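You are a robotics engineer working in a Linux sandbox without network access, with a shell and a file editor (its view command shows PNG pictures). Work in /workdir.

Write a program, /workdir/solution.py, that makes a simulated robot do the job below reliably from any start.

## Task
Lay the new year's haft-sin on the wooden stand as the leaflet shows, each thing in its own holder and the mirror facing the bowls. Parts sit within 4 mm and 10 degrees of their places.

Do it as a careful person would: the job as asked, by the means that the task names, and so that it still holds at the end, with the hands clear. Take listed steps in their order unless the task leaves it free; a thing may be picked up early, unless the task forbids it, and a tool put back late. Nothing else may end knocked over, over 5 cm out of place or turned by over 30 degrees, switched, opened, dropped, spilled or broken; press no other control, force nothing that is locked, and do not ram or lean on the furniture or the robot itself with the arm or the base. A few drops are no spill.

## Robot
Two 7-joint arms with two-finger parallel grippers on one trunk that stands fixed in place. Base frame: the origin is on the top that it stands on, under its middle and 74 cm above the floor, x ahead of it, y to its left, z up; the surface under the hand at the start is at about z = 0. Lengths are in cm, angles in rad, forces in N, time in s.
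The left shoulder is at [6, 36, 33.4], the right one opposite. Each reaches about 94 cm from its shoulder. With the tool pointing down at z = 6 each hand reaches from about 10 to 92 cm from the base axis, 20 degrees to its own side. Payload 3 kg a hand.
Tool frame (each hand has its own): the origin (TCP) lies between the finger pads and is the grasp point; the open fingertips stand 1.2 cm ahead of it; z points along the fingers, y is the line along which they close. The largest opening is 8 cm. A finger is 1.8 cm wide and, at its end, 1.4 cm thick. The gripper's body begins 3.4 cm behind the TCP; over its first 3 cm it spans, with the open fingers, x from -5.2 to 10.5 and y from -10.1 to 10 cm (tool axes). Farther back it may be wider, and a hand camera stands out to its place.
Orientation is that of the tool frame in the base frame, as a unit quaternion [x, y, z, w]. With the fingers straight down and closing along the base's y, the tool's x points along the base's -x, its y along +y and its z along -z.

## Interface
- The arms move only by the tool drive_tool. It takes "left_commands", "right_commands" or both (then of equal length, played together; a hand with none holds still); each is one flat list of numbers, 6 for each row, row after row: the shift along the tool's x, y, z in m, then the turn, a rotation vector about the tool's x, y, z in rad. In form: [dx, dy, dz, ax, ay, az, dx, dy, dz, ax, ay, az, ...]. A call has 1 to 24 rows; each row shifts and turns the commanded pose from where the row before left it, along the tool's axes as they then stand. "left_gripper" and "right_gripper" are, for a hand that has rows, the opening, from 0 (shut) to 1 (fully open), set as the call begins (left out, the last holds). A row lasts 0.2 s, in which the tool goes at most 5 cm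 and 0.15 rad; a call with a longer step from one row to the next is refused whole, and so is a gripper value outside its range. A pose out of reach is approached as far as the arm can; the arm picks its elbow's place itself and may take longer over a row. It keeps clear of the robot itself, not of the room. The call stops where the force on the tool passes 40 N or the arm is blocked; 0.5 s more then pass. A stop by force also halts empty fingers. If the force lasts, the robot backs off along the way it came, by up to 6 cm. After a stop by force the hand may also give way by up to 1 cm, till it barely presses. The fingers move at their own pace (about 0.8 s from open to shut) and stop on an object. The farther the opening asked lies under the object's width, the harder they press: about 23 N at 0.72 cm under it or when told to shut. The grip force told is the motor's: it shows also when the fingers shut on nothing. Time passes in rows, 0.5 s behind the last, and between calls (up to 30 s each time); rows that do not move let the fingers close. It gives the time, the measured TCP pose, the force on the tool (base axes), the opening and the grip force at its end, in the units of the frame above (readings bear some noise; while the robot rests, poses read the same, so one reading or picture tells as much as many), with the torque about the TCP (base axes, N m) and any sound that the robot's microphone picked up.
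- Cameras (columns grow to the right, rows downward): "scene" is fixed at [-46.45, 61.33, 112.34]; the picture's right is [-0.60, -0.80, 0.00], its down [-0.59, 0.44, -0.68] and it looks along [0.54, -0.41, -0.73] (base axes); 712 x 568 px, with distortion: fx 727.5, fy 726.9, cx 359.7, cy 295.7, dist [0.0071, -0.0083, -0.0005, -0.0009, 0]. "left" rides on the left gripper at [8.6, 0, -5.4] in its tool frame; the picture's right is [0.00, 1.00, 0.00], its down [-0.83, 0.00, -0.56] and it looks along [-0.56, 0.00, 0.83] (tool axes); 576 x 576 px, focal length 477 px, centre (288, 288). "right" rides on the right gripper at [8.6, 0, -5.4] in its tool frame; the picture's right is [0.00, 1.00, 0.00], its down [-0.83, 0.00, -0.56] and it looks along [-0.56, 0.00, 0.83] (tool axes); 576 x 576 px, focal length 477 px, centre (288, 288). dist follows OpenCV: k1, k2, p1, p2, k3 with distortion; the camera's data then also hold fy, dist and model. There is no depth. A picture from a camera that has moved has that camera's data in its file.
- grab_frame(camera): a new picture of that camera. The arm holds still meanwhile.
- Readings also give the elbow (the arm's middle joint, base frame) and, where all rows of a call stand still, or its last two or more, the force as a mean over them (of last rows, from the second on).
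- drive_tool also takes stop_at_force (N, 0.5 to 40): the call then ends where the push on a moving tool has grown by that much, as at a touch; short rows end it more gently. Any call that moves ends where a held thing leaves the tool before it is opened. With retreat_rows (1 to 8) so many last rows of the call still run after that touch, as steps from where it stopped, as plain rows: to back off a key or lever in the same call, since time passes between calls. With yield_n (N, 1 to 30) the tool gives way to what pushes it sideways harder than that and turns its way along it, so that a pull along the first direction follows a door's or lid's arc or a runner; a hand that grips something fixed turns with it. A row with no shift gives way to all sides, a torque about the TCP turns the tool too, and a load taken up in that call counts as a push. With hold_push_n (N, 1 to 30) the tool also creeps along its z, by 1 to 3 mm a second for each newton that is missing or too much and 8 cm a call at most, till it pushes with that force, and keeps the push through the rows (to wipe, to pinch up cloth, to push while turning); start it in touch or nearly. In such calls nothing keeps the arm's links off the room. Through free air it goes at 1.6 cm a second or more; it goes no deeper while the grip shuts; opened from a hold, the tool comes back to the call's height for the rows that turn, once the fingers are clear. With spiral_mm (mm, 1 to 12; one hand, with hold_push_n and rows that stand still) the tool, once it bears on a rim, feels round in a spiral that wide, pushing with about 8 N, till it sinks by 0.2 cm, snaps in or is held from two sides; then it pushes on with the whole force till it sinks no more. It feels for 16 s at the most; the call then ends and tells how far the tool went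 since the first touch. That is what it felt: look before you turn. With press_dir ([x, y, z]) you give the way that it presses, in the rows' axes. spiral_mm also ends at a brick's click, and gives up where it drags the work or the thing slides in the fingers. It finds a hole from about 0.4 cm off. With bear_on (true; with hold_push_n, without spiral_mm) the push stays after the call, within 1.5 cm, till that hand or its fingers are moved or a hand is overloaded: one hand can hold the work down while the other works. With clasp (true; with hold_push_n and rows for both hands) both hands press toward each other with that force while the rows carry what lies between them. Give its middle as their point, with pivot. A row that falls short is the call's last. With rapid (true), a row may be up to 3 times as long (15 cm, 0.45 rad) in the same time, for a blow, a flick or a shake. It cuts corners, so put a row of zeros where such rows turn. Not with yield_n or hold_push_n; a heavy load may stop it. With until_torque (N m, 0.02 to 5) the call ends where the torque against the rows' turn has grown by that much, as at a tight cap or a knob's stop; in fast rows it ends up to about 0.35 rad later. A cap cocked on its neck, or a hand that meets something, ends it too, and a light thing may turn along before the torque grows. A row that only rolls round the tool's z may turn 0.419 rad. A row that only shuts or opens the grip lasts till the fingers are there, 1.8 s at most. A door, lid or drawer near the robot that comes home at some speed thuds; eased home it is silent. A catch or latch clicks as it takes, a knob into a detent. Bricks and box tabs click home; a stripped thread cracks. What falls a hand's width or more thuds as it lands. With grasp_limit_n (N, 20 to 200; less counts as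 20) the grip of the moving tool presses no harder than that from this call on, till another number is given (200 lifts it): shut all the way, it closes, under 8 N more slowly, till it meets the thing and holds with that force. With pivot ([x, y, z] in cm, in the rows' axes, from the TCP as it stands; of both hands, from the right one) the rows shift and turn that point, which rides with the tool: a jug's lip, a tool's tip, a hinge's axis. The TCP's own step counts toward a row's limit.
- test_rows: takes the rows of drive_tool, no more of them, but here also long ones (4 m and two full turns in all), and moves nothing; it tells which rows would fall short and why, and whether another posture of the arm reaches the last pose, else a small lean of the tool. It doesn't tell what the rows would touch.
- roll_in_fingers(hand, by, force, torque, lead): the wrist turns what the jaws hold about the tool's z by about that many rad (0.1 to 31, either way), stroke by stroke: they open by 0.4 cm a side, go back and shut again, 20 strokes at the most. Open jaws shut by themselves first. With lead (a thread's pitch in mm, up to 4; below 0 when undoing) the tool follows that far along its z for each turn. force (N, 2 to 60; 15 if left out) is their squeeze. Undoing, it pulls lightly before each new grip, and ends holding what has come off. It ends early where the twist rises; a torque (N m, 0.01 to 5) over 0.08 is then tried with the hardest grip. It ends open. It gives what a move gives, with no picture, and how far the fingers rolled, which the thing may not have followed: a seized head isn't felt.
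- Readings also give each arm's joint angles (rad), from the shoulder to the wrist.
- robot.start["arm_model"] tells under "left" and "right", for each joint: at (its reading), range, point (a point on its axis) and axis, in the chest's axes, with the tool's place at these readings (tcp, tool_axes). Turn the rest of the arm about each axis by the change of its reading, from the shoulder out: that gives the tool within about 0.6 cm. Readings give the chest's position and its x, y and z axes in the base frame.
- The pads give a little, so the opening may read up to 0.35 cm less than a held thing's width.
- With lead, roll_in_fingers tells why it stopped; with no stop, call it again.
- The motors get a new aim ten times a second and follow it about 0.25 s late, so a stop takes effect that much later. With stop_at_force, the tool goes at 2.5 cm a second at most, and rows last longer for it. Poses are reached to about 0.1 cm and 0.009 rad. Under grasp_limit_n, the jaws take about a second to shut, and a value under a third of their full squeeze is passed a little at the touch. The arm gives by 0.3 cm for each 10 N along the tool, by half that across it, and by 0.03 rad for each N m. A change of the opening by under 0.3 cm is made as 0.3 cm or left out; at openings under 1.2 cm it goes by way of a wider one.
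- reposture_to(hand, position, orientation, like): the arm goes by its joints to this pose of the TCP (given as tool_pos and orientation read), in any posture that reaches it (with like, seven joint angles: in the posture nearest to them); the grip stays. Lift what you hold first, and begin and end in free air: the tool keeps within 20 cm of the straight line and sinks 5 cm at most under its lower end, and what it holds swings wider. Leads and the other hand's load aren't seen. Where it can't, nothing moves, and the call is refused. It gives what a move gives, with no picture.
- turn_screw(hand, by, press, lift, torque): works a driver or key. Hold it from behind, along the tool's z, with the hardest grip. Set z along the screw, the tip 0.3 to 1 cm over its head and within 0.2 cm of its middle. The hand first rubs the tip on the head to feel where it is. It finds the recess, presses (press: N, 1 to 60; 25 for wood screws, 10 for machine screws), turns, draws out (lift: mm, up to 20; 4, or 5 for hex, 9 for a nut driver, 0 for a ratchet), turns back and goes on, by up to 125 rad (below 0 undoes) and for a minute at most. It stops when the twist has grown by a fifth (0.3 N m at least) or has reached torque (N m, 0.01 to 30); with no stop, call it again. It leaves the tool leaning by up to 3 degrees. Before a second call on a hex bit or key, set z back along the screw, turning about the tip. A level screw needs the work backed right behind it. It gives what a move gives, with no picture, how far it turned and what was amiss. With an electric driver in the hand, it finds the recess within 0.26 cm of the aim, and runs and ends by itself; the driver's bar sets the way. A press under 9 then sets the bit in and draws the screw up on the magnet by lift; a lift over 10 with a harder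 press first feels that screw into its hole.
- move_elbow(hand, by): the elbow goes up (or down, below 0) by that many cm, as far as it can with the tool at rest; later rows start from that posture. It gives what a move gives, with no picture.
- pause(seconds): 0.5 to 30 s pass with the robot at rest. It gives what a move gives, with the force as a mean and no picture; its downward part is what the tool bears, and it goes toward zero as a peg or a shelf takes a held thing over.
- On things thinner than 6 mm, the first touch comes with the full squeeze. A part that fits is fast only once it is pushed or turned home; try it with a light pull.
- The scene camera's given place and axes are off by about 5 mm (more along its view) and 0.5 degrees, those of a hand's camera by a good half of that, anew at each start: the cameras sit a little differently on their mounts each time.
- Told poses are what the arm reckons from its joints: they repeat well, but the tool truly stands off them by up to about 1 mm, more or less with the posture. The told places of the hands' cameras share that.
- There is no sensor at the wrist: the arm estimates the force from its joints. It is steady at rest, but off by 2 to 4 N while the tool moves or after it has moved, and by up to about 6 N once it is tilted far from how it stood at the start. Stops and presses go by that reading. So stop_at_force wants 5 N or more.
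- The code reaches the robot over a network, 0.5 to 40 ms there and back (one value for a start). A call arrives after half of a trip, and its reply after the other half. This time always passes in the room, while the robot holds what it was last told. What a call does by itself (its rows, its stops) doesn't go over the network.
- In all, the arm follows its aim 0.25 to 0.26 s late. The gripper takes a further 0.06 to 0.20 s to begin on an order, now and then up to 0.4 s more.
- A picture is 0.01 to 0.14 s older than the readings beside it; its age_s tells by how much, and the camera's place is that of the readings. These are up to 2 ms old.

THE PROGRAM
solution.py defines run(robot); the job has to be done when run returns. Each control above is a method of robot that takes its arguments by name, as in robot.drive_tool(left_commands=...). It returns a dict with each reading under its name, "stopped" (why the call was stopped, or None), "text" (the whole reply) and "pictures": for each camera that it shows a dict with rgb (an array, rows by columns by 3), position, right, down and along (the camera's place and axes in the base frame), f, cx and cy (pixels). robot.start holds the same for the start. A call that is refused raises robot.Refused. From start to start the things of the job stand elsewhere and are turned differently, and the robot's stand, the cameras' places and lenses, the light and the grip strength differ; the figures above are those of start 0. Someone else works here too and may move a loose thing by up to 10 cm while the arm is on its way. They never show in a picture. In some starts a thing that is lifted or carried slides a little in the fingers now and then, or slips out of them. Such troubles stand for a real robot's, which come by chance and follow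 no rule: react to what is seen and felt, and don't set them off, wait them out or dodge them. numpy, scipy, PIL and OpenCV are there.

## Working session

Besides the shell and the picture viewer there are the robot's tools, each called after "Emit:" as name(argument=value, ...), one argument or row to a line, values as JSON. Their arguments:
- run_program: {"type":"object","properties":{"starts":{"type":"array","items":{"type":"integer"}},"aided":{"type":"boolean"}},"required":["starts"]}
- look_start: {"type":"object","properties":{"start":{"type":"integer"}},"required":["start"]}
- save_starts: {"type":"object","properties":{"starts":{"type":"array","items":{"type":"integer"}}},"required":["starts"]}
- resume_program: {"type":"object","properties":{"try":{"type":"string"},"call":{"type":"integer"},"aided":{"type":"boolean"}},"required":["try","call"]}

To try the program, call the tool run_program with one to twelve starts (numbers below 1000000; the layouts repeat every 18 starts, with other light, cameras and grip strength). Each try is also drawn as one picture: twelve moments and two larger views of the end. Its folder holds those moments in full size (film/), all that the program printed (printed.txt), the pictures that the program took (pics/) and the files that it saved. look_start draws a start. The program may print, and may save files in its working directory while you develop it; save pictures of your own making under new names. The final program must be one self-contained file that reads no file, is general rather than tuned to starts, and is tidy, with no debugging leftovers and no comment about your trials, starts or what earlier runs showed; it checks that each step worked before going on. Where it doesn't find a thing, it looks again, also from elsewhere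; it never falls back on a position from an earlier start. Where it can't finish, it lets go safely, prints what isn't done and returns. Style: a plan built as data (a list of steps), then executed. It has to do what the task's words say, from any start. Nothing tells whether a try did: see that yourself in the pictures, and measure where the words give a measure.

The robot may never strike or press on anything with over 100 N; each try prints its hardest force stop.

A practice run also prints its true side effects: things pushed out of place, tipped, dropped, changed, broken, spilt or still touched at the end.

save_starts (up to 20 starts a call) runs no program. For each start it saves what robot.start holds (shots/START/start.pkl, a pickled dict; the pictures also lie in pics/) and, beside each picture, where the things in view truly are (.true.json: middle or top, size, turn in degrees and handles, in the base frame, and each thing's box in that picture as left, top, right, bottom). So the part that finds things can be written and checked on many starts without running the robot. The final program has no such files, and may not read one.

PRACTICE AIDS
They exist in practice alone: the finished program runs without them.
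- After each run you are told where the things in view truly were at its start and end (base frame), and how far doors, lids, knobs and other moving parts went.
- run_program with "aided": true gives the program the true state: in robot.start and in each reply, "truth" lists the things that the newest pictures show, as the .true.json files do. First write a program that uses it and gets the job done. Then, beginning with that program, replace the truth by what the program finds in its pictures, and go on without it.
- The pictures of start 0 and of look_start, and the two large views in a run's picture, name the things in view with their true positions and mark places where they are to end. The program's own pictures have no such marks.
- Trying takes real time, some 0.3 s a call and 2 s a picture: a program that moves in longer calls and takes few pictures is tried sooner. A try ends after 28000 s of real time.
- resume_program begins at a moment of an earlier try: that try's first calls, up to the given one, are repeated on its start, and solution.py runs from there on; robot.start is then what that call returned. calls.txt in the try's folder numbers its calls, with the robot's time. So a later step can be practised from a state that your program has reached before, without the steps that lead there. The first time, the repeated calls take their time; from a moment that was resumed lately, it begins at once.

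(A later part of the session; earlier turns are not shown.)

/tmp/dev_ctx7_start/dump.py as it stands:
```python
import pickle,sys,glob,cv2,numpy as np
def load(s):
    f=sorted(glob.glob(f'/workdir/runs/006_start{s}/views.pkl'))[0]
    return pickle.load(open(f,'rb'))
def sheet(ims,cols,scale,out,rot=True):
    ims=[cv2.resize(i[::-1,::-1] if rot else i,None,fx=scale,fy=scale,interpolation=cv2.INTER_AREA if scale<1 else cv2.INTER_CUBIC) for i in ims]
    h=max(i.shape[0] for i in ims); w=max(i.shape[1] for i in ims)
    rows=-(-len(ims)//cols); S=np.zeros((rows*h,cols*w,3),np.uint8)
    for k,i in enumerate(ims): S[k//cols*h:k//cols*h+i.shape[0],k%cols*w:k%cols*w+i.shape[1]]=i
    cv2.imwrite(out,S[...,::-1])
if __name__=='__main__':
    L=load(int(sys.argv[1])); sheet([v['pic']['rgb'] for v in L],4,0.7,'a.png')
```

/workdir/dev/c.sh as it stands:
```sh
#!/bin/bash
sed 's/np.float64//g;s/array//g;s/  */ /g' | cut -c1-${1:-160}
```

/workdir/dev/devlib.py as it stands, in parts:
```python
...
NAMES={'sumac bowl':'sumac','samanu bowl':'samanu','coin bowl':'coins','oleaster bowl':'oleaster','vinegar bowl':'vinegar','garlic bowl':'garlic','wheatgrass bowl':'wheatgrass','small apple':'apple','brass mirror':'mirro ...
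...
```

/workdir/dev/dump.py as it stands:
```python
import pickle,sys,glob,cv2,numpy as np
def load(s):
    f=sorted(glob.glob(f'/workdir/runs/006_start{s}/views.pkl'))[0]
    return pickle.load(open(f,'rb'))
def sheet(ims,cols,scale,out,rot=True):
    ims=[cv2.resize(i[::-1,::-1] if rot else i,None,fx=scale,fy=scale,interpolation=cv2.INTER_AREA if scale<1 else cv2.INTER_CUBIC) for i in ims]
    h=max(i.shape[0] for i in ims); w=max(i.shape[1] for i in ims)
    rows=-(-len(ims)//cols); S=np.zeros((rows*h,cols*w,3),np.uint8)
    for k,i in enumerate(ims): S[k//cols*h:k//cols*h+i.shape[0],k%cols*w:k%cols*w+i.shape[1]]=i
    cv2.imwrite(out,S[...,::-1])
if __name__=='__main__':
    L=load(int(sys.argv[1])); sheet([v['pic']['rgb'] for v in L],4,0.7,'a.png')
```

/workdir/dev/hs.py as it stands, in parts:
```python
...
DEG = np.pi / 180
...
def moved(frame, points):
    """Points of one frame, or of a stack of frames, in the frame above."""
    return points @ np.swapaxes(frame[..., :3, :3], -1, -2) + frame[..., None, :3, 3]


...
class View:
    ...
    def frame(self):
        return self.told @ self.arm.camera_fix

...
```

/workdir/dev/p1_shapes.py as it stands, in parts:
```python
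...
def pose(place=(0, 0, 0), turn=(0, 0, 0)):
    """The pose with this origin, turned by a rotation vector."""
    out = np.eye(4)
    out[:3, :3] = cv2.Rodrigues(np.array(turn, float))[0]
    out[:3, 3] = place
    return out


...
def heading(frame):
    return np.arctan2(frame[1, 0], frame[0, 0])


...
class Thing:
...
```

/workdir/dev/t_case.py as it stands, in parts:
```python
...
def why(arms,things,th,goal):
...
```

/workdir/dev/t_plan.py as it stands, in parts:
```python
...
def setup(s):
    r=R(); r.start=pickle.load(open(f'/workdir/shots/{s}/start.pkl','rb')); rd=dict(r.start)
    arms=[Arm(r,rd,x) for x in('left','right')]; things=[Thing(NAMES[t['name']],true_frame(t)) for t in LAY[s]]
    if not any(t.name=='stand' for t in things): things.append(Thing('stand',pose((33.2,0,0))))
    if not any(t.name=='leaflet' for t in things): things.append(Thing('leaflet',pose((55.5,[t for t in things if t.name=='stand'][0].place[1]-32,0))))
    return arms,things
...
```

```bash
cd /workdir; sed -n '60,160p' runs/039_start115/trace.txt | grep -v "stand a" | dev/c.sh 190; ls runs/039_start115 | head -20
```

```text
 SEARCH ('wheatgrass',) [53.98 11.91 2. ]
 FOUND [54.06 11.99 4.4 ] tilt 0 az 0 q1.00 a0.62 err [-0.04 -0.01 0. ] truetilt 0 v 60
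 route wheatgrass ('left', ([ 54.14, 12.41, 20.28, 80. , -58. ]), ([ 33.84, 4.7 , 20.28, -140. , -58. ]), (5.4), 3.2, 0.0) cpu 76
 v[62] pick wheatgrass q1.00 a0.77 change [-0.08 0.05 0. 0. 0. 0. ] tilt 0.0 err [-0.03 0.03 0. ] truetilt 0
 held [-2.68 0. 2.22] gap 5.48
 watch True [(135, 28)]
 v[64, 63] sight_in_hand wheatgrass q0.02 a0.40 change [ 0.17 -0.01 0.07 -0.03 -0.3 0. ] tilt 0.6 err [-0.08 -0.09 0.13] truetilt 0
 v[64, 63] sight_in_hand wheatgrass q0.02 a0.40 change [ 0.22 0. 0.06 0.08 0.96 -0.01] tilt 0.9 err [-0.13 -0.14 0.14] truetilt 0
 touch miss [-0.05 0.06 -0.01] gap 5.44 seated
 v[65] sits wheatgrass q1.00 a0.74 change [ 0.03 0.14 -0. -0.91 0.31 0. ] tilt 1.0 err [-0. 0.01 0. ] truetilt 0
 sits True wheatgrass off [ 0.03 0.14 -0. ] tilt 1.0 q1.00
LAY apple back right ring t 588.9 call 351
 MAKE WAY
 route apple ('left', ([ 15.81, 48.36, 9.92, 383.33, -50. ]), ([ 53.72, 12. , 9.92, 432. , -50. ]), (15.0), 2.9, (0.0)) cpu 97
 v[67] pick apple q0.79 a0.55 change [ 0.1 -0.1 -0. 0. -0.06 0.46] tilt 59.5 err [ 0.04 -0.05 1.47] truetilt 68
 held [-1.69 -2.34 0.21] gap 5.52
LAY apple back right ring t 645.9 call 374
 SEARCH ('apple',) [54.02 12.07 2. ]
 FOUND [53.92 11.96 2.52] tilt 70 az -178 q1.00 a0.75 err [ 0.02 -0.04 1.54] truetilt 68 v 72
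 MAKE WAY
 route apple ('left', ([ 53.61, 11.95, 20.61, 2.06, -11. ]), ([ 34.43, -3.53, 20.61, -144. , -56. ]), (14.4), 2.9, (0.0)) cpu 126
 v[74] pick apple q0.97 a0.68 change [-0.03 -0.08 -0. 0. -1.53 -0.56] tilt 68.5 err [0.02 0. 1.54] truetilt 68
 held [-2.78 -0.02 0.5 ] gap 5.48
LAY apple back right ring t 739.5 call 414
 SEARCH ('apple',) [34.33 -3.6 2. ]
 FOUND [34.59 -3.46 4.4 ] tilt 36 az 38 q1.00 a0.87 err [-0.11 -0.16 1.32] truetilt 34 v 79
 MAKE WAY
 route apple ('left', ([ 34.75, -3.34, 14.82, 229.88, -26. ]), ([ 34.43, -3.53, 14.82, 212. , -56. ]), (11.1), 2.9, (0.0)) cpu 146
 v[81] pick apple q0.97 a0.68 change [ 0.05 0.03 0. -0. -1.25 4.56] tilt 34.5 err [ 0. -0.03 1.31] truetilt 34
 held [-2.55 -0.17 1.34] gap 5.4
LAY apple back right ring t 837.4 call 461
 SEARCH ('apple',) [34.33 -3.57 2. ]
 FOUND [34.11 -3.58 4.37] tilt 0 az 0 q1.00 a0.87 err [ 0.01 -0.18 0.2 ] truetilt 5 v 86
 v[87, 88, 89] sits apple q1.00 a0.92 change [-0.34 0.07 -0.05 0.41 1.14 0. ] tilt 1.2 err [-0. -0.05 0.15] truetilt 5
 sits False apple off [-0.34 0.07 -0.05] tilt 1.2 q1.00
 route apple ('right', ([34.11, -3.58, 12.61, 36. , 0. ]), ([34.43, -3.53, 12.61, 36. , 0. ]), (6.5), 2.8, 0.0) cpu 161
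 v[91] pick apple q1.00 a0.75 change [-0.07 0.01 0. 0. 0. -0. ] tilt 0.0 err [-0.06 -0.11 0.2 ] truetilt 5
 held [0.02 0. 2.89] gap 5.28
 v[92] sight_in_hand apple q0.70 a0.61 change [ 0.04 0.03 0. -0. -0. 0. ] tilt 0.9 err [-0.11 -0.04 0.17] truetilt 5
 touch miss [0.04 0.04 0.09] gap 5.28 seated
 v[93] sits apple q1.00 a0.83 change [-0.2 0.02 0. 0.15 -0.09 0. ] tilt 0.2 err [-0.07 -0. 0. ] truetilt 0
 sits True apple off [-0.2 0.02 0. ] tilt 0.2 q1.00
LAY garlic back left ring t 935.7 call 518
 route garlic ('right', ([ 34.36, -32.5 , 15.84, 20. , -24. ]), ([ 34.5 , 13.47, 15.84, 148. , -24. ]), (7.9), 3.4, 0.0) cpu 165
 v[95] pick garlic q0.88 a0.62 change [-0.05 0.13 0. 0. 0. 0. ] tilt 0.0 err [-0.16 0.02 0. ] truetilt 0
 held [-1.35 0. 3.06] gap 5.48
 v[96] sight_in_hand garlic q0.59 a0.84 change [ 0.19 -0.01 0. 0. 0.74 -0. ] tilt 1.3 err [-0. -0.04 0.08] truetilt 1
 touch miss [-0.04 0.05 0.07] gap 5.44 seated
 v[97] sits garlic q0.44 a0.76 change [ 0.05 0.04 0. -1.02 0.15 0. ] tilt 1.0 err [-0.05 0.01 0. ] truetilt 0
 sits True garlic off [0.05 0.04 0. ] tilt 1.0 q0.44
 v[98, 99, 100] sits garlic q0.82 a0.57 change [ 0.02 0.01 -0.07 -1.38 6.68 0. ] tilt 6.8 err [-0.08 -0.02 -0.05] truetilt 0
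 sits True garlic off [ 0.02 0.01 -0.07] tilt 6.8 q0.82
LAY yellow egg right cup t 1002.8 call 560
 route yellow egg ('left', ([ 48.02, -18.99, 9.05, 4. , 0. ]), ([ 34.9 , -11.53, 9.05, -100. , 0. ]), (3.5), 2.6, 0.0) cpu 168
 v[102] pick yellow egg q0.00 a0.03 change [0.53 0.03 0. 0. 0. 0. ] tilt 0.0 err [-4.3 -5.78 1.4 ] truetilt 99
 TROUBLE the yellow egg is not under the hand t 1013.2 call 568
LAY inspect t 1013.2 call 568
 SEARCH ('yellow egg',) [ 48.08 -18.91 2. ]
 FOUND [ 52.81 -13.1 1.87] tilt 99 az -141 q1.00 a0.79 err [-0.09 -0. 1.14] truetilt 99 v 111
 v[103, 104, 105, 106] sits mirror q0.82 a0.60 change [-0.04 -0.03 0. -0.09 -0.54 0. ] tilt 0.5 err [-0.07 0.01 0. ] truetilt 0
 sits True mirror off [-0.04 -0.03 0. ] tilt 0.5 q0.82
 v[103, 104, 105, 106] sits garlic q0.73 a0.51 change [ 0.08 0.07 0. 2.12 -0.92 0. ] tilt 2.3 err [-0.02 0.05 0. ] truetilt 0
 sits True garlic off [0.08 0.07 0. ] tilt 2.3 q0.73
 v[112, 113, 114] sits garlic q0.86 a0.60 change [ 0.02 -0. -0.04 -2.07 6.32 0. ] tilt 6.6 err [-0.07 -0.03 -0.02] truetilt 0
 sits True garlic off [ 0.02 -0. -0.04] tilt 6.6 q0.86
 v[103, 104, 105, 106] sits candle q0.91 a0.63 change [-0.05 0.02 0. 0.01 -0.4 0. ] tilt 0.4 err [-0.04 -0.04 0. ] truetilt 0
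 sits True candle off [-0.05 0.02 0. ] tilt 0.4 q0.91
 v[103, 105, 106] sits candle q0.86 a0.60 change [-0.03 -0.01 0. -0.53 -0.46 0. ] tilt 0.7 err [-0.11 -0.06 0. ] truetilt 0
 sits True candle off [-0.03 -0.01 0. ] tilt 0.7 q0.86
 v[103, 104, 105, 106] sits wheatgrass q1.00 a0.65 change [ 0.01 0.11 0. -0.15 0.31 0. ] tilt 0.3 err [-0.02 -0.02 0. ] truetilt 0
 sits True wheatgrass off [0.01 0.11 0. ] tilt 0.3 q1.00
 v[103, 104, 105, 106] sits apple q1.00 a0.74 change [-0.16 0.01 0. 0.15 0.05 0. ] tilt 0.2 err [-0.03 -0.02 0. ] truetilt 0
 sits True apple off [-0.16 0.01 -0. ] tilt 0.2 q1.00
LAY yellow egg right cup t 1110.6 call 617
 MAKE WAY
 stopped drive_tool stopped in row 2 (right hand): the force on the tool changed by as much as 
 TROUBLE the right hand did not arrive: stopped in row 2 (right hand): the force on the tool changed by as much as was asked; the commanded pose now lies on the row's line, as far along as t
LAY inspect t 1159.4 call 626
 v[115, 116, 117, 118] sits mirror q0.80 a0.56 change [-0.03 -0.04 0. -0.23 -0.56 0. ] tilt 0.6 err [-0.07 0.01 0. ] truetilt 0
 sits True mirror off [-0.03 -0.04 0. ] tilt 0.6 q0.80
 v[119, 120, 121] sits mirror q0.89 a0.68 change [ 0.01 -0.01 -0.16 0.22 -0.46 0. ] tilt 0.5 err [-0.02 0.04 -0.16] truetilt 0
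 sits True mirror off [ 0.01 -0.01 -0.16] tilt 0.5 q0.89
 v[115, 116, 117, 118] sits garlic q0.73 a0.51 change [ 0.08 0.06 0. 1.72 -0.97 0. ] tilt 2.0 err [-0.02 0.03 0. ] truetilt 0
 sits True garlic off [0.08 0.06 0. ] tilt 2.0 q0.73
 v[122, 123, 124] sits garlic q0.82 a0.57 change [ 0.05 0.03 -0.02 1.26 4.84 0. ] tilt 5.0 err [-0.05 0.01 -0.01] truetilt 0
 sits True garlic off [ 0.05 0.03 -0.02] tilt 5.0 q0.82
 v[115, 116, 117, 118] sits candle q0.86 a0.60 change [-0.05 0.01 0. -0.01 -0.64 -0. ] tilt 0.6 err [-0.03 -0.04 0. ] truetilt 0
 sits True candle off [-0.05 0.01 0. ] tilt 0.6 q0.86
 v[115, 117, 118] sits candle q0.91 a0.64 change [ 0.01 -0.03 -0. -0.59 -0.52 0. ] tilt 0.8 err [-0.07 -0.08 0. ] truetilt 0
 sits True candle off [ 0.01 -0.03 0. ] tilt 0.8 q0.91
 v[115, 116, 117, 118] sits wheatgrass q1.00 a0.67 change [0.04 0.09 0. 0.94 0.79 0. ] tilt 1.2 err [ 0. -0.04 0. ] truetilt 0
 sits True wheatgrass off [0.04 0.09 0. ] tilt 1.2 q1.00
 v[115, 116, 117, 118] sits apple q1.00 a0.74 change [-0.15 -0. 0. -0.18 0.11 0. ] tilt 0.2 err [-0.02 -0.03 0. ] truetilt 0
 sits True apple off [-0.15 -0. 0. ] tilt 0.2 q1.00
LAY yellow egg right cup t 1228.5 call 665
 MAKE WAY
 TROUBLE PUSHED yellow egg [0. 9. 0.] [([51.19, -9.16, 7.93]), ([ 9.88, -88.56, 38.62])]
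calls.txt
film
film.png
pics
printed.txt
solution.py
trace.txt
views.pkl
```

```bash
cd /workdir/dev; export OMP_NUM_THREADS=1 OPENBLAS_NUM_THREADS=1; cat > t_hist.py <<'EOF'
# history of a thing's truth over the views of a run
import sys,pickle,numpy as np
from devlib import NAMES
V=pickle.load(open(f'/workdir/runs/{sys.argv[1]}/views.pkl','rb'))
for name in sys.argv[2:]:
    last=None; seen=None
    for i,v in enumerate(V):
        ts=sorted([t for t in v['truth'] if NAMES.get(t['name'])==name],key=lambda t:t['name'])
        if not ts: continue
        key=[(t['centre'],t['tilt']) for t in ts]
        if name=='candle' and len(ts)<2: continue
        if last is None or any(np.linalg.norm(np.subtract(a[0],b[0]))>.25 or abs(a[1]-b[1])>3 for a,b in zip(key,last)):
            print(name,'view',i,'call',v['call'],'(prev seen',seen,')',key); last=key
        seen=(i,v['call'])
EOF
python3 t_hist.py 039_start115 "yellow egg" apple | cut -c1-150; sed -n '28,58p' ../runs/039_start115/trace.txt | grep -v "stand a" | ./c.sh 170
```

```text
yellow egg view 0 call 9 (prev seen None ) [([48.1, -18.9, 2.7], 0)]
yellow egg view 102 call 568 (prev seen (101, 564) ) [([52.9, -13.1, 1.9], 99)]
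yellow egg view 125 call 676 (prev seen (124, 665) ) [([53.6, -6.0, 2.0], 99)]
yellow egg view 137 call 732 (prev seen (136, 721) ) [([54.3, -5.6, 1.9], 99)]
apple view 0 call 9 (prev seen None ) [([18.3, 45.8, 2.6], 0)]
apple view 36 call 211 (prev seen (35, 195) ) [([16.0, 48.2, 2.6], 68)]
apple view 68 call 379 (prev seen (67, 362) ) [([53.9, 12.0, 2.6], 68)]
apple view 75 call 423 (prev seen (74, 402) ) [([34.7, -3.3, 4.5], 34)]
apple view 82 call 470 (prev seen (81, 450) ) [([34.1, -3.4, 4.5], 5)]
apple view 92 call 510 (prev seen (91, 502) ) [([34.6, -3.4, 8.0], 5)]
apple view 93 call 518 (prev seen (92, 510) ) [([34.3, -3.5, 4.4], 0)]
 route candle ('left', ([41.52, 42. , 17.51, 36. , 0. ]), ([ 40.72, -6.55, 17.51, -40. , 0. ]), (4.4), 8.0, 0.0) cpu 24
 v[31] pick candle q0.95 a0.67 change [ 0. 0.05 -0. 0.35 0.27 -0. ] tilt 0.7 err [-0.11 -0.16 0. ] truetilt 0
 held [ 0.04 -0. 8. ] gap 1.76
 v[32] sight_in_hand candle q0.97 a0.99 change [ 0.07 0.01 0.01 -0.19 -1.16 0. ] tilt 0.9 err [-0.02 0.04 0.02] truetilt 0
 touch miss [ 0. -0. 0.01] gap 1.76 seated
 v[33] sits candle q1.00 a0.74 change [-0.11 0.1 0. 0.49 0.32 0. ] tilt 0.6 err [-0.18 0.05 0. ] truetilt 0
 sits True candle off [-0.11 0.1 0. ] tilt 0.6 q1.00
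LAY wheatgrass back middle ring t 294.1 call 185
 route wheatgrass ('left', ([ 26.99, 38.51, 9.43, -40. , -62. ]), ([ 33.81, 4.72, 9.43, -144. , -62. ]), (5.4), 3.2, 0.0) cpu 28
 v[35] pick wheatgrass q1.00 a0.71 change [0.03 0.13 0. 0. 0. 0. ] tilt 0.0 err [-0.05 -0.03 0. ] truetilt 0
 held [-2.77 0. 2.03] gap 5.44
 TROUBLE OWN DROP wheatgrass [27.13 38.61 21.03]
 TROUBLE the wheatgrass has slipped in the fingers or out of them t 323.3 call 205 0.0 8.0
LAY inspect t 324.8 call 206
 SEARCH ('wheatgrass',) [27.14 38.6 2. ]
 FOUND [42.05 56.26 2.71] tilt 92 az 120 q1.00 a0.68 err [-0.05 -0.04 1.14] truetilt 93 v 48
 SEARCH ('apple',) [18.39 45.72 2. ]
 FOUND [16. 48.15 2.44] tilt 59 az 131 q0.72 a0.51 err [ 0. -0.05 1.47] truetilt 68 v 53
 v[36, 37, 38, 39] sits mirror q0.87 a0.61 change [-0.03 -0.05 0. -0.26 -0.5 0. ] tilt 0.6 err [-0.06 -0. 0. ] truetilt 0
 sits True mirror off [-0.03 -0.05 0. ] tilt 0.6 q0.87
 v[36, 37, 38, 39] sits candle q0.88 a0.61 change [-0.03 0.01 0. -0.14 -0.14 0. ] tilt 0.2 err [-0.02 -0.04 0. ] truetilt 0
 sits True candle off [-0.03 0.01 0. ] tilt 0.2 q0.88
 v[36, 38, 39] sits candle q0.85 a0.59 change [-0.03 -0.01 0. -0.42 -0.52 0. ] tilt 0.7 err [-0.11 -0.06 0. ] truetilt 0
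 sits True candle off [-0.03 -0.01 0. ] tilt 0.7 q0.85
LAY wheatgrass back middle ring t 444.3 call 278
 MAKE WAY
 route wheatgrass ('left', ([ 42.81, 55.22, 10.59, 300.68, 39. ]), ([ 54.09, 12.49, 10.59, 440. , -53.17]), (8.9), 2.9, (0.1)) cpu 62
 v[55] pick wheatgrass q1.00 a0.61 change [ 0.21 -0.02 -0. 0. 1.09 -4.47] tilt 93.3 err [0.02 0.13 1.16] truetilt 93
 held [-2.3 0. 2.32] gap 5.48
```

```bash
cd /workdir/dev; cat t_case.py t_mc1.py; sed -n '620,628p' ../runs/039_start115/calls.txt | cut -c1-260
```

```text
from t_mc import *
CASES={'a':(111,'wheatgrass',(72.7,43.5),93,37),'b':(115,'wheatgrass',(17.8,28.0),93,-127),'c':(103,'wheatgrass',(51.2,3.2),93,None)}
def make(s,name,xy,t,az):
    arms,things=setup(s%18); stand=[t for t in things if t.name=='stand'][0]
    for step in PLAN:
        c=[t for t in things if t.name==step['thing'] and not t.holder]; h=HOLDERS[step['holder']]; goal=stand.frame@pose((h.x,h.y,STAND_TOP))
        th=min(c,key=lambda t:np.linalg.norm(t.place-goal[:3,3]))
        if step['thing']==name: break
        th.frame=goal; th.holder=step['holder']
    th.frame=lying(th.kind,xy,t,az*DEG); return arms,things,th,goal
def why(arms,things,th,goal):
    print(th.name,th.middle,tilt(th.frame)/DEG,azimuth(th.frame)/DEG,[(t.name,t.place[:2].round(0).tolist()) for t in things if t is not th and np.linalg.norm(t.place-th.place)<(20 if t.kind.grip else 35)])
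    low=[TABLE]+[s for o in things if o is not th for s in o.solids()]; standing=WALL+MAST+low
    solids={arm:(MAST+idle.chain.solids(PARKED),WALL,low) for arm,idle in zip(arms,arms[::-1])}
    for g in [next_goals(arms,th,goal,things)[0],asides(arms,th,things,0)[0]]:
        holds=fallen_holds(th,g,standing)
        tools=np.array([h.tool(th,h.yaws[0][0]) for h in holds]).reshape(-1,4,4)
        ok={i for arm in arms for i in footholds(arm,tools,solids[arm])[0]} if len(tools) else []
        rs=plan_routes(arms,th,g,things)
        print('  holds',len(holds),'reach',len(ok),'routes',len(rs),[(round(holds[i].yaws[0][0]/DEG),round(holds[i].leans[0]/DEG)) for i in (list(ok) or range(len(holds)))[:10]])
if __name__=='__main__':
    for k in 'ab': why(*make(*CASES[k]))
    for az in range(0,360,45): why(*make(*CASES['c'][:4],az))
from t_mc import *
import hs
for n in map(int,sys.argv[1:]):
    c=case(n)
    if not c: print(n,None); continue
    arms,things,th,goal=c; print(n,th.name,th.middle,tilt(th.frame)/DEG,azimuth(th.frame)/DEG,[(t.name,t.place[:2].round(0).tolist()) for t in things if t is not th and np.linalg.norm(t.place-th.place)<(25 if t.kind.grip else 35)])
    low=[TABLE]+[s for o in things if o is not th for s in o.solids()]; standing=WALL+MAST+low
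    solids={arm:(MAST+idle.chain.solids(PARKED),WALL,low) for arm,idle in zip(arms,arms[::-1])}
    for g in [next_goals(arms,th,goal,things)[0],asides(arms,th,things,0)[0]]:
        t0=time.process_time(); holds=fallen_holds(th,g,standing); t1=time.process_time()
        tools=np.array([h.tool(th,h.yaws[0][0]) for h in holds]).reshape(-1,4,4)
        ok={i for arm in arms for i in footholds(arm,tools,solids[arm])[0]} if len(tools) else []; t2=time.process_time()
        rs=plan_routes(arms,th,g,things)
        print('  holds',len(holds),'reach',len(ok),'routes',len(rs),'%.1f %.1f %.1f'%(t1-t0,t2-t1,time.process_time()-t2),[(round(holds[i].yaws[0][0]/DEG),round(holds[i].leans[0]/DEG)) for i in list(ok)[:10]])
620 1148.3 s reposture_to
621 1150.3 s reposture_to
622 1153.5 s reposture_to
623 1154.8 s reposture_to
624 1154.8 s test_rows
625 1156.6 s drive_tool
626 1159.4 s drive_tool
627 1161.1 s drive_tool
628 1162.6 s drive_tool
```

```bash
cd /workdir/dev; cat p2_arm.py
```

```text
# ------------------------------------------------------------------------------ the arms

CAMERA_AT = np.array([8.6, 0.0, -5.45])
CAMERA_ALONG = np.array([-0.562, 0.0, 0.827])
HAND_BODY = np.vstack([
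    grid([-1.9, 1.9], np.linspace(-10, 10, 15), [-3.5, -5.7, -8, -10.2]),
    grid([0], np.linspace(-10.1, 10.1, 15), [-3.4]), grid([0], [-10.1, 10.1], [-5.7, -8, -10.2]),
    grid([-5.2, -2.8], [-1.6, 0, 1.6], [-4.4, -6.3, -8.2]),
    *[grid([x], [-1.4, 1.4], [z]) for x, z in ((7.6, -6.3), (9.8, -4.8), (11.3, -7.1), (9.1, -8.6))],
    grid([4, 6], [0], [-7.6]), circle(4.4, -11, count=10), circle(4.4, -14.5, count=10),
    grid([-3, 3], [-9, -6, 6, 9], [-11, -14.5])])
HAND_HULL = np.vstack([grid([-1.9, 1.9], np.linspace(-10, 10, 5), [-3.5, -10.2]),
                       grid([-5.2, 11.3], [-1.6, 1.6], [-4.6, -8.4]), grid([0], [-5.4, 5.4], [1.2]),
                       grid([-3, 3], [-9, 9], [-14.5])])
LINK_RADII = np.array([6.5, 6.5, 6.2, 6.2, 6.2, 6.0, 6.0, 6.2, 6.0, 5.2, 3.5, 6.0, 5.5, 4.6, 5.0, 5.0])
FOREARM = slice(7, None)           # the balls of LINK_RADII that could meet the arm's own foot
JOINT_MARGIN = 0.06
ARM_MARGIN = 1.6                   # by which the robot keeps its arms apart
PARKED = np.array([-1.5, 0, 0, 1.9, 0, 1.4, -0.75])    # joints of an idle arm, swung out to its side
RAISED = np.array([-0.45, 0, 2.0, 0, 1.6])             # middle joints that hold the hand high
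OPEN = 8.0
OPEN_PAD = np.array([(-0.875, 0.02, -0.6), (-0.875, 0.02, 0.9), (0.875, 0.02, 0.9), (0.875, 0.96, 0.9),
                     (0.875, 0.96, -0.49), (-0.875, 0.86, -0.6)]) + (0, OPEN / 2, 0)
OPEN_PADS = Kind([OPEN_PAD, OPEN_PAD * (1, -1, 1)], [], {}, vivid=1.0)


def finger_points(gap):
    """Points round both fingers in the tool's frame at this opening."""
    cuts = [grid([-half, half], gap / 2 + np.array([inner, outer]), [z])
            for z, half, inner, outer in ((1.2, 0.9, 0, 1.35), (0.2, 0.9, 0, 1.5), (-0.8, 0.9, 0, 1.7),
                                          (-2.0, 1.05, 0.6, 2.5), (-3.2, 1.05, 0.6, 2.65))]
    one = np.vstack(cuts)
    return np.vstack([one, one * (1, -1, 1)])


def hand_points(gap):
    return np.vstack([HAND_BODY, finger_points(gap)])


class Chain:
    """Kinematics of one arm, for many postures at once."""

    def __init__(self, start, side):
        model = start["arm_model"][side]
        axes, origin = np.array(start["chest axes"]).T, np.array(start["chest position"])
        self.zero, self.limits = np.array(model["at"]), np.array(model["range"])
        self.points = np.array(model["point"]) @ axes.T + origin
        self.axes = np.array(model["axis"]) @ axes.T
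        self.axes /= np.linalg.norm(self.axes, axis=1, keepdims=True)
        self.cross = np.array([np.cross(np.eye(3), axis) for axis in self.axes])
        self.tool = pose(axes @ model["tcp"] + origin,
                         Rotation.from_matrix(axes @ np.array(model["tool_axes"]).T).as_rotvec())
        self.shoulder = self.points[0]
        foot = self.shoulder[:2]
        self.foot = [post(7.5, (0, 14), foot), post(6.2, (0, self.shoulder[2]), foot),
                     box(foot[0] + np.array([-16, 2]), foot[1] + np.array([-9.5, 9.5]), (0, 9))]

    def forward(self, q):
        """The tool's poses, and each joint's point and axis."""
        frame = np.tile(np.eye(4), (len(q), 1, 1))
        points, axes = np.empty((2, len(q), 7, 3))
        for i, (point, axis, cross) in enumerate(zip(self.points, self.axes, self.cross)):
            points[:, i] = frame[:, :3, :3] @ point + frame[:, :3, 3]
            axes[:, i] = frame[:, :3, :3] @ axis
            angle = (q[:, i] - self.zero[i])[:, None, None]
            joint = np.tile(np.eye(4), (len(q), 1, 1))
            joint[:, :3, :3] += np.sin(angle) * cross + (1 - np.cos(angle)) * (cross @ cross)
            joint[:, :3, 3] = point - joint[:, :3, :3] @ point
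            frame = frame @ joint
        return frame @ self.tool, points, axes

    def balls(self, q):
        """The tool's poses and the centres of the balls (LINK_RADII) that cover the links."""
        tool, points, axes = self.forward(q)
        shoulder, upper, elbow, wrist, last = (points[:, i] for i in (1, 2, 3, 5, 6))
        back = axes[:, 4] * np.sign((axes[:, 4] * (elbow - wrist)).sum(1, keepdims=True))
        side, ahead = -axes[:, 5] * np.sign(self.shoulder[1]), tool[:, :3, 2]
        centres = [shoulder + 7 * axes[:, 1], shoulder - 7 * axes[:, 1],
                   *[shoulder + part * (upper - shoulder) for part in (0.35, 0.55, 0.75)],
                   elbow + 5.5 * axes[:, 3], elbow - 5.5 * axes[:, 3],
                   wrist + 30 * back, wrist + 22 * back, wrist + 16 * back + 5 * side,
                   wrist + 9 * back + 9 * side, wrist + 7 * side, wrist,
                   last - 5 * ahead, last - 10.7 * ahead, last - 14.5 * ahead]
        return tool, np.stack(centres, 1)

    def strain(self, q):
        """Grows steeply as joints near their limits, and mildly as the elbow swings out."""
        share = (q - self.limits.mean(1)) / (np.ptp(self.limits, axis=1) / 2)
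        return (share ** 10).sum(-1) + 0.15 * q[..., 2] ** 2

    def step(self, q, target, relax=0.0):
        """One least step of the joints towards the targets; gives it and the miss before it."""
        tool, points, axes = self.forward(q)
        twist = Rotation.from_matrix(target[:, :3, :3] @ np.swapaxes(tool[:, :3, :3], 1, 2))
        miss = np.c_[(target[:, :3, 3] - tool[:, :3, 3]) / 40, twist.as_rotvec()]
        jacobian = np.concatenate([np.cross(axes, tool[:, None, :3, 3] - points) / 40, axes], 2)
        low, high = self.limits[:, 0] + JOINT_MARGIN, self.limits[:, 1] - JOINT_MARGIN
        share = (q - self.limits.mean(1)) / (np.ptp(self.limits, axis=1) / 2)
        wish = -relax * (3 * share ** 9 + 0.3 * q * np.eye(7)[2])
        free = np.ones_like(q)
        for _ in range(2):
            usable = jacobian * free[..., None]
            gram = np.swapaxes(usable, 1, 2) @ usable + 1e-3 * np.eye(6)
            left = miss - (wish[:, None] @ usable)[:, 0]
            change = wish * free + (usable @ np.linalg.solve(gram, left[..., None]))[..., 0]
            free = free * np.where((q + change < low) | (q + change > high), 0.05, 1)
        change /= np.maximum(1, np.abs(change).max(1, keepdims=True) / 0.5)
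        return np.clip(q + change, low, high), 40 * np.linalg.norm(miss, axis=1)

    def postures(self, targets):
        """Easy postures that reach the targets: their target's index, and their joints."""
        toward = targets[:, :2, 3] - self.shoulder[:2]
        swing = np.arctan2(toward[:, 1], toward[:, 0]) * self.axes[0, 2]
        seeds = np.array([(0, 0, 0, 2.2, roll, 1.0, twist)
                          for roll in (0, 1.5, -1.5) for twist in (-2.4, 0.8)])
        q = (seeds + swing[:, None, None] * np.eye(7)[0]).reshape(-1, 7)
        index = np.repeat(np.arange(len(targets)), len(seeds))
        for relax in [0.0] * 6 + [0.25] * 16 + [0.0] * 5:
            q, miss = self.step(q, targets[index], relax)
        kept = []
        for i in np.argsort(self.strain(q)):
            first = index[i] * len(seeds)
            twins = (k for k in kept if first <= k < first + len(seeds))
            if miss[i] < 0.1 and all(np.abs(q[i] - q[k]).max() > 0.8 for k in twins):
                kept.append(i)
        return index[kept], q[kept]

    def follow(self, q, paths):
        """The joints along paths (n, steps, 4, 4) of the tool, and whether they keep to them."""
        along, kept = [], np.ones(len(q), bool)
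        for targets in np.swapaxes(paths, 0, 1):
            before = q
            for _ in range(4):
                q, miss = self.step(q, targets)
            kept &= (miss < 0.3) & (np.abs(q - before).max(1) < 1.0)
            along.append(q)
        return np.stack(along, 1), kept

    def room(self, q, parts, solids, low=()):
        """How far the arm keeps from itself and the robot's other parts, and how far from solids.

        Only the links, not the hand, have to keep clear of what is low.
        """
        tool, centres = self.balls(q.reshape(-1, 7))
        hand = moved(tool, HAND_HULL)
        to_links = np.linalg.norm(hand[:, :, None] - centres[:, None, :5], axis=3) - LINK_RADII[:5]
        own = np.min([to_links.min((1, 2)), clearance(hand, self.foot, ARM_MARGIN),
                      clearance(centres[:, FOREARM], self.foot, LINK_RADII[FOREARM]),
                      clearance(hand, parts), clearance(centres, parts, LINK_RADII)], 0)
        world = np.minimum(clearance(hand, solids), clearance(centres, [*solids, *low], LINK_RADII))
        return own.reshape(q.shape[:-1]), world.reshape(q.shape[:-1])

    def solids(self, q, margin=0.0):
        """The whole arm in this posture, as something for the other arm to keep clear of."""
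        tool, centres = self.balls(q[None])
        hand = box((-5.5, 11.5), (-10.2, 10.2), (-15, 1.2)).at(tool[0])
        parts = self.foot + [hand] + [ball(*one) for one in zip(centres[0], LINK_RADII)]
        return [replace(part, grown=part.grown + ARM_MARGIN + margin) for part in parts]


class Arm:
    """One arm of the robot: its readings and its moves."""

    def __init__(self, robot, readings, side):
        self.robot, self.readings, self.side = robot, readings, side
        self.sign = 1 if side == "left" else -1
        self.chain = Chain(robot.start, side)
        self.camera_fix, self.white = np.eye(4), np.full(3, np.log(180), np.float32)
        self.camera_mount = np.linalg.inv(self.tool) @ camera_frame(robot.start["pictures"][side])
        self.stand = None          # the stand's frame as this arm reckons it

    @property
    def tool(self):
        turn = Rotation.from_quat(self.readings[self.side + "_orientation"]).as_rotvec()
        return pose(self.readings[self.side + "_tool_pos"], turn)

    @property
    def joints(self):
        return np.array(self.readings[self.side + "_joint angles"])

    @property
    def gap(self):
        return self.readings[self.side + "_finger_gap"]

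    def call(self, control, **arguments):
        try:
            reply = getattr(self.robot, control)(**arguments)
        except self.robot.Refused as refusal:
            raise Trouble(f"the {self.side} arm refused a move: {refusal}") from None
        self.readings.update(reply)
        return reply

    def rows(self, path, stride, swing):
        """Rows that take the tool through the poses, each no longer than stride and swing."""
        rows, at = [], self.tool
        for target, longest in zip(path, np.broadcast_to(stride, len(path))):
            shift, turn = target[:3, 3] - at[:3, 3], turn_between(at, target)
            count = int(max(np.linalg.norm(shift) / longest, np.linalg.norm(turn) / swing)) + 1
            for _ in range(count):
                rows.append([*(shift / count @ at[:3, :3] / 100), *(turn / count)])
                at = shifted(at @ pose(turn=turn / count), shift / count)
        return np.array(rows)

    def drive(self, path, stride=4.0, swing=0.13, gap=None, **options):
        """Move the tool through the poses; gives the reason if the robot stopped on the way."""
        rows = self.rows(path, stride, swing)
        if gap is not None:
            options[self.side + "_gripper"] = min(gap / 8, 1.0)
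        for part in np.array_split(rows, -(-len(rows) // 24)):
            reply = self.call("drive_tool", **{self.side + "_commands": part.ravel().tolist()}, **options)
            if reply["stopped"]:
                return reply["stopped"]
        return None

    def move(self, path, **options):
        """Move through free air; anything but arriving is trouble."""
        stopped = self.drive(path, **options)
        miss = np.linalg.norm(path[-1][:3, 3] - self.tool[:3, 3])
        if stopped or miss > 0.6:
            raise Trouble(f"the {self.side} hand did not arrive: {stopped or f'{miss:.1f} cm short'}")

    def can_follow(self, path):
        """Ask the robot whether its own joints would keep to the path."""
        rows = self.rows(path, stride=100, swing=2).ravel().tolist()
        try:
            return "fall short" not in self.robot.test_rows(**{self.side + "_commands": rows})["text"]
        except self.robot.Refused:
            return False

    def set_gap(self, gap):
        self.call("drive_tool", **{self.side + "_commands": [0.0] * 6,
                                   self.side + "_gripper": float(np.clip(gap / 8, 0, 1))})

    def swing(self, postures):
        """Go by the joints through the postures, in legs that are nearly straight; tells whether it did."""
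        postures = np.vstack([self.joints, postures])
        tools = self.chain.forward(postures)[0]

        def bend(values):
            return np.abs(values - np.linspace(values[0], values[-1], len(values))).max()

        at = 0
        while at < len(postures) - 1:
            at = max(last for last in range(at + 1, len(postures))
                     if bend(tools[at:last + 1, :3, 3]) < 9.0 and bend(postures[at:last + 1]) < 0.03)
            turn = Rotation.from_matrix(tools[at, :3, :3]).as_quat()
            try:
                if self.call("reposture_to", hand=self.side, position=tools[at, :3, 3].tolist(),
                             orientation=turn.tolist(), like=postures[at].tolist())["stopped"]:
                    return False
            except Trouble:
                return False
        return True


def joint_ways(start, end):
    """Postures along ways between two: straight, by a raised arm, and with some joints ahead of the rest."""
    first, half, last = (np.r_[q[0], RAISED, q[6]] for q in (start, (start + end) / 2, end))
    leading = [np.isin(np.arange(7), joints) for joints in ([], [1], [4, 5], [1, 4, 5])]
    roundabout = [[np.where(out, first, start), first, last, np.where(back, last, end)]
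                  for out, back in product(leading, leading)]
    for lift in np.outer([0, -0.2, -0.45], leading[1]):
        roundabout += [[np.r_[start[0], end[1:]] + lift, end + lift],
                       [start + lift, np.r_[end[0], start[1:]] + lift]]
    return [np.vstack([np.linspace(a, b, int(np.abs(a - b).max() / 0.08) + 2)[1:]
                       for a, b in zip([start, *stops], [*stops, end]) if np.any(a != b)])
            for stops in [[], [half], [first], [last], *roundabout]]


def camera_frame(picture):
    out = pose(picture["position"])
    out[:3, :3] = np.array([picture["right"], picture["down"], picture["along"]]).T
    return out


def viewpoint(target, distance, yaw, lean):
    """The tool pose at which its camera looks at the target from this far."""
    tool = tool_pose([0, 0, 0, yaw, lean])
    return shifted(tool, np.array(target) - tool[:3, :3] @ (CAMERA_AT + distance * CAMERA_ALONG))
```

```bash
cd /workdir/dev; export OMP_NUM_THREADS=1 OPENBLAS_NUM_THREADS=1; cat t_mc.py; cat > t_case4.py <<'EOF'
# the planner's view at a traced moment
from t_case import *
import pickle
def at_view(run,i):
    V=pickle.load(open(f'/workdir/runs/{run}/views.pkl','rb')); s=int(run.split('start')[1].split('_')[0])
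    arms,_=setup(s%18)
    things=[Thing(n,f,1.,1.,h) for n,f,h in V[i]['things']]
    return arms,things,V
def goal_of(things,holder):
    stand=[t for t in things if t.name=='stand'][0]; h=HOLDERS[holder]; return stand.frame@pose((h.x,h.y,STAND_TOP))
if __name__=='__main__':
    for i in (113,135):
        arms,things,V=at_view('039_start115',i)
        th=[t for t in things if t.name=='yellow egg'][0]
        why(arms,things,th,goal_of(things,'right cup'))
        lf=[t for t in things if t.name=='leaflet'][0]; print(lf.place,heading(lf.frame)/DEG,[t for t in V[i]['truth'] if 'leaf' in t['name']])
EOF
python3 t_case4.py | ./c.sh 400
```

```text
# Monte Carlo of the planner on fallen things: t_mc.py first last
from t_plan import *
from multiprocessing import Pool
REST={'wheatgrass':[93],'apple':[68,120,180],'yellow egg':[99],'blue egg':[99],'candle':[90],'garlic':[60,135],'vinegar':[60,180],'sumac':[60,157],'oleaster':[60,152],'samanu':[60,170],'coins':[60,165]}
STEPS=[1,2,3,3,3,4,5,6,6,7,7,8,9,10,11,12]
def lying(kind,xy,t,az,z=0):
    F=pose((*xy,0),az*UP)@pose(turn=(0,t*DEG,0))@pose(-kind.middle); return shifted(F,(z-kind.lowest(F))*UP)
def case(n):
    rng=np.random.default_rng(n); s=n%18; arms,things=setup(s); stand=[t for t in things if t.name=='stand'][0]; k=STEPS[rng.integers(len(STEPS))]; k=3 if n>=1000 else k; k=int(rng.integers(1,3)) if n>=2000 else k
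    for i,step in enumerate(PLAN[:k+1]):
        c=[t for t in things if t.name==step['thing'] and not t.holder]
        h=HOLDERS[step['holder']]; goal=stand.frame@pose((h.x,h.y,STAND_TOP))
        if not c:
            if i==k: return None
            continue
        th=min(c,key=lambda t:np.linalg.norm(t.place-goal[:3,3]))
        if i<k: th.frame=goal; th.holder=step['holder']
    sol=WALL+MAST+[x for a in arms for x in a.chain.foot]+[x for t in things if t is not th for x in t.solids()]
    for _ in range(200):
        a=rng.uniform(0,7); F=lying(th.kind,th.place[:2]+12*np.sqrt(rng.random())*np.array([np.cos(a),np.sin(a)]),rng.choice(REST[th.name]),rng.uniform(0,7))
        if clearance(np.vstack([moved(F,th.kind.hull),*[x.at(F).filling()*.6+.4*replace(th,frame=F).middle for x in th.kind.solids]]),sol)>0.05 and abs(F[1,3])<70: break
    if n>=1000:
        d=rng.choice([-1,1])*np.array([-np.sin(azimuth(F)),np.cos(azimuth(F)),0])
        for _ in range(int(max(0,rng.uniform(-20,60)))):
            G=shifted(F,.2*d)
            if clearance(moved(G,th.kind.hull),sol)<0.03 or abs(G[1,3])>70: break
            F=G
    th.frame=F; return arms,things,th,goal
def go(n):
    c=case(n)
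    if not c: return
    arms,things,th,goal=c; t0=time.process_time(); out=[f"{n} {th.name} {th.middle[:2].round(0)} t{tilt(th.frame)/DEG:.0f} az{azimuth(th.frame)/DEG:.0f}:"]; ok=False
    import signal
    def alarm(*a): raise TimeoutError
    signal.signal(signal.SIGALRM,alarm); signal.alarm(400)
    try: ok=chain(arms,things,th,goal,out)
    except TimeoutError: out.append('TIMEOUT')
    signal.alarm(0)
    print(*out,'ok' if ok else 'FAIL ****','%.0fs'%(time.process_time()-t0),flush=True)
def chain(arms,things,th,goal,out):
    ok=False
    for move in range(7):
        rs=[] if toppled(th) else plan_routes(arms,th,goal,things)
        if rs: ok=True; out.append(f'lay{np.array(rs[0].hold.leans).round(2)/DEG//1}'); break
        d=next(detours(arms,th,goal,things,Counter()),None)
        if not d:
            p=next(pushes(arms,th,things),None)
            if not p: break
            sh=p[3][:3,3]-p[2][:3,3]; out.append(f'PUSH{p[0].side[0]}{sh[:2].round(0)}lean{np.degrees(-np.arcsin(p[2][2,0])):.0f}'); th.frame=shifted(th.frame,sh*.9); continue
        m,spot=d; r=plan_routes(arms,m,spot,things)[0]; m.holder=None
        F=r.release@r.hold.held(m,r.hold.tool(m,r.carry[0,3])); t=tilt(F)/DEG; mid=replace(m,frame=F).middle
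        out.append(f'{"" if m is th else m.name}>{mid[:2].round(0)}{"~" if lies(spot) else ""}({r.hold.leans[0]/DEG:.0f},{r.hold.leans[1]/DEG:.0f})t{t:.0f}')
        if spot is goal or lies(spot): m.frame=F
        elif t<=max(m.kind.steady+8,3): m.frame=pose((*F[:2,3],0))
        else: m.frame=lying(m.kind,mid[:2],REST[m.name][0],azimuth(F))
    return ok
if __name__=='__main__':
    a=sys.argv[1:]; ns=range(int(a[0]),int(a[1])) if a[0]!='-' else map(int,a[1:])
    with Pool(2) as p: p.map(go,ns,1)
yellow egg [ 52.81 -13.1 1.87] 99.20203835539427 -140.79302068427262 [('stand', [33.0, 5.0]), ('leaflet', [54.0, -20.0]), ('egg rest', [43.0, -27.0]), ('candle', [41.0, -7.0])]
 holds 0 reach 0 routes 0 []
 holds 0 reach 0 routes 0 []
[ 54.25 -20.14 0. ] -4.7468191768286205 []
yellow egg [53.56 -6.08 1.91] 99.08971568141916 -165.54604805233396 [('stand', [33.0, 5.0]), ('leaflet', [54.0, -20.0]), ('egg rest', [43.0, -27.0]), ('mirror', [41.0, 5.0]), ('candle', [41.0, -7.0])]
 holds 0 reach 0 routes 0 []
 holds 0 reach 0 routes 0 []
[ 54.25 -20.14 0. ] -4.7468191768286205 []
```

```bash
cd /workdir/dev; export OMP_NUM_THREADS=1 OPENBLAS_NUM_THREADS=1; python3 - <<'EOF'
import pickle,cv2,numpy as np
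V=pickle.load(open('/workdir/runs/039_start115/views.pkl','rb'))
ims=[cv2.imdecode(V[i]['pic']['rgb'],1)[::-1,::-1,::-1] for i in (101,102,109,110,111,135)]
cv2.imwrite('/workdir/pics/a.png',cv2.resize(np.vstack([np.hstack(ims[:3]),np.hstack(ims[3:])]),None,fx=.8,fy=.8,interpolation=cv2.INTER_AREA))
print({t['name'] for v in V for t in v['truth']})
EOF
```

```text
{'brass mirror', 'small apple', 'coin bowl', 'candle holder', 'leaflet', 'oleaster bowl', 'sumac bowl', 'egg rest', 'wheatgrass bowl', 'red taper candle', 'blue wooden egg', 'garlic bowl', 'samanu bowl', 'yellow wooden egg', 'vinegar bowl', 'wooden stand'}
```

View /workdir/pics/a.png

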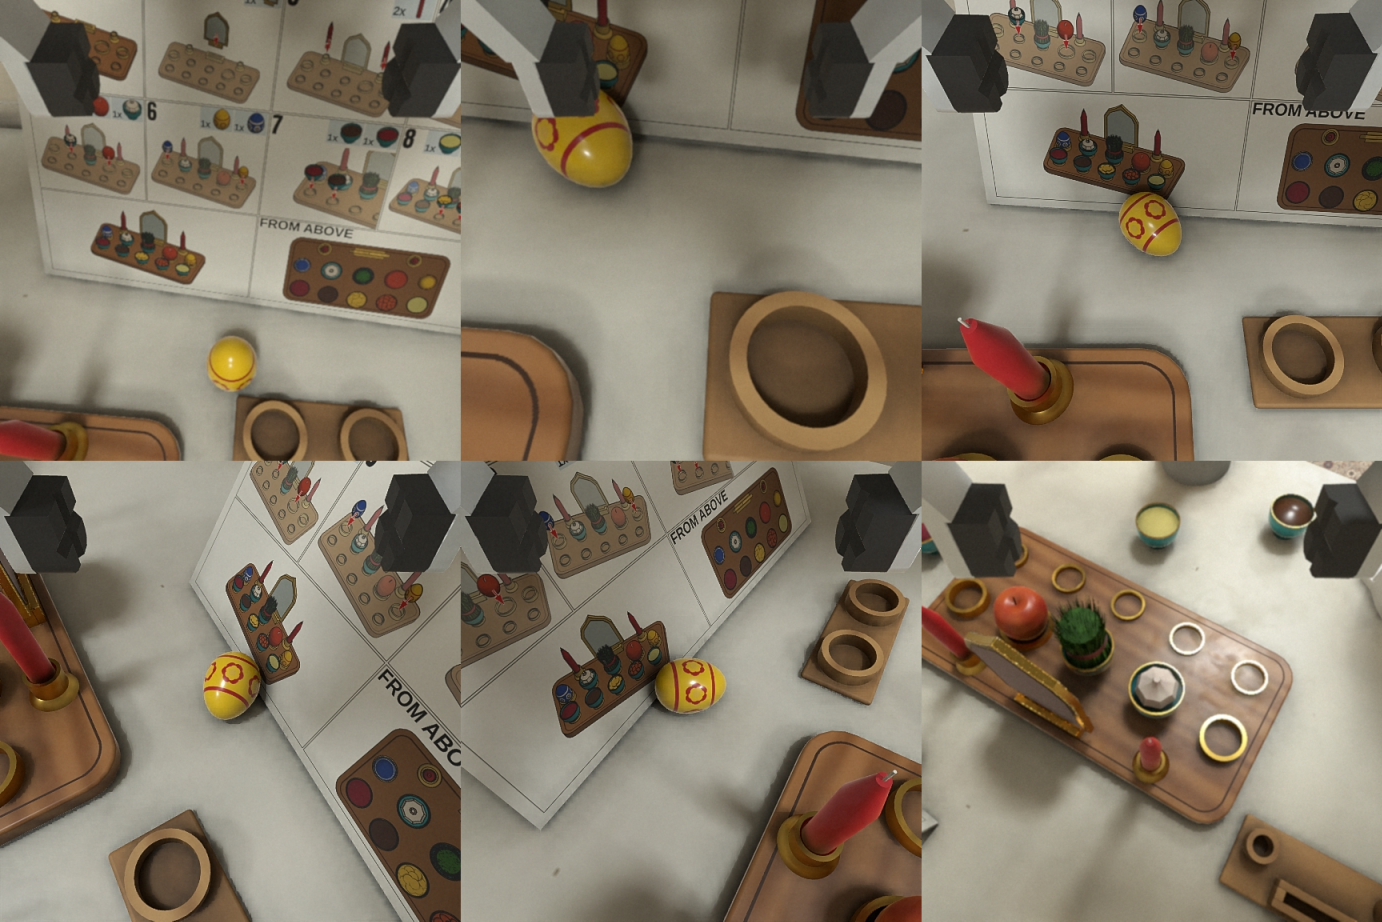

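```bash
cd /workdir/dev; export OMP_NUM_THREADS=1 OPENBLAS_NUM_THREADS=1; python3 - <<'EOF'
import pickle,cv2,numpy as np,glob
from hs import *
np.set_printoptions(precision=2,suppress=True)
for f in sorted(glob.glob('/workdir/runs/03[0-9]_*/views.pkl'))[::2]:
    V=pickle.load(open(f,'rb'))
    t=[t for v in V for t in v['truth'] if t['name']=='leaflet']
    F=[fr for n,fr,h in V[-1]['things'] if n=='leaflet']
    if not t or not F: continue
    t=t[0]; F=F[0]
    c=moved(np.linalg.inv(F),np.array([t['centre']]))[0]
    print(f.split('/')[3],c,t['size'],t['yaw'],round(heading(F)/DEG,1),t['tilt'],t['foot_top_z'])
EOF
```

```text
030_start35 [ 9.84 -0.02 13.3 ] [42.0, 19.3, 26.5] -91.0 -1.2 0 [0.0, 26.5]
030_start39 [ 9.99 -0.23 13.3 ] [42.0, 19.3, 26.5] -86.0 4.4 0 [0.0, 26.5]
030_start46 [ 9.96 -0.09 13.3 ] [42.0, 19.3, 26.5] -87.0 3.0 0 [0.0, 26.5]
031_start36 [ 9.81 -0.22 13.3 ] [42.0, 19.3, 26.5] -81.0 8.9 0 [0.0, 26.5]
031_start42 [ 9.58  0.25 13.3 ] [42.0, 19.3, 26.5] -81.0 8.7 0 [0.0, 26.5]
031_start45 [ 9.77  0.06 13.3 ] [42.0, 19.3, 26.5] -96.0 -6.0 0 [0.0, 26.5]
032_start50 [ 9.83 -0.12 13.3 ] [42.0, 19.3, 26.5] -88.0 1.8 0 [0.0, 26.5]
032_start52 [10.    0.18 13.3 ] [42.0, 19.3, 26.5] -90.0 -0.5 0 [0.0, 26.5]
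032_start54 [ 9.75 -0.01 13.3 ] [42.0, 19.3, 26.5] -81.0 8.9 0 [0.0, 26.5]
034_start100 [ 9.76 -0.2  13.3 ] [42.0, 19.3, 26.5] -87.0 3.0 0 [0.0, 26.5]
036_start100 [ 9.78 -0.26 13.3 ] [42.0, 19.3, 26.5] -87.0 3.1 0 [0.0, 26.5]
037_start111 [ 9.68 -0.19 13.3 ] [42.0, 19.3, 26.5] -86.0 4.2 0 [0.0, 26.5]
037_start113 [ 9.94 -0.08 13.3 ] [42.0, 19.3, 26.5] -90.0 0.6 0 [0.0, 26.5]
037_start115 [ 9.85  0.35 13.3 ] [42.0, 19.3, 26.5] -94.0 -4.7 0 [0.0, 26.5]
038_start115 [ 9.85  0.29 13.3 ] [42.0, 19.3, 26.5] -94.0 -4.8 0 [0.0, 26.5]
038_start122 [ 9.74  0.13 13.3 ] [42.0, 19.3, 26.5] -88.0 1.6 0 [0.0, 26.5]
038_start124 [ 9.96  0.91 13.3 ] [42.0, 19.3, 26.5] -90.0 -0.4 0 [0.0, 26.5]
039_start115 [ 9.86  0.25 13.3 ] [42.0, 19.3, 26.5] -94.0 -4.7 0 [0.0, 26.5]
039_start123 [ 9.95  0.11 13.3 ] [42.0, 19.3, 26.5] -89.0 1.5 0 [0.0, 26.5]
039_start132 [ 9.78  0.17 13.3 ] [42.0, 19.3, 26.5] -81.0 8.7 0 [0.0, 26.5]
```

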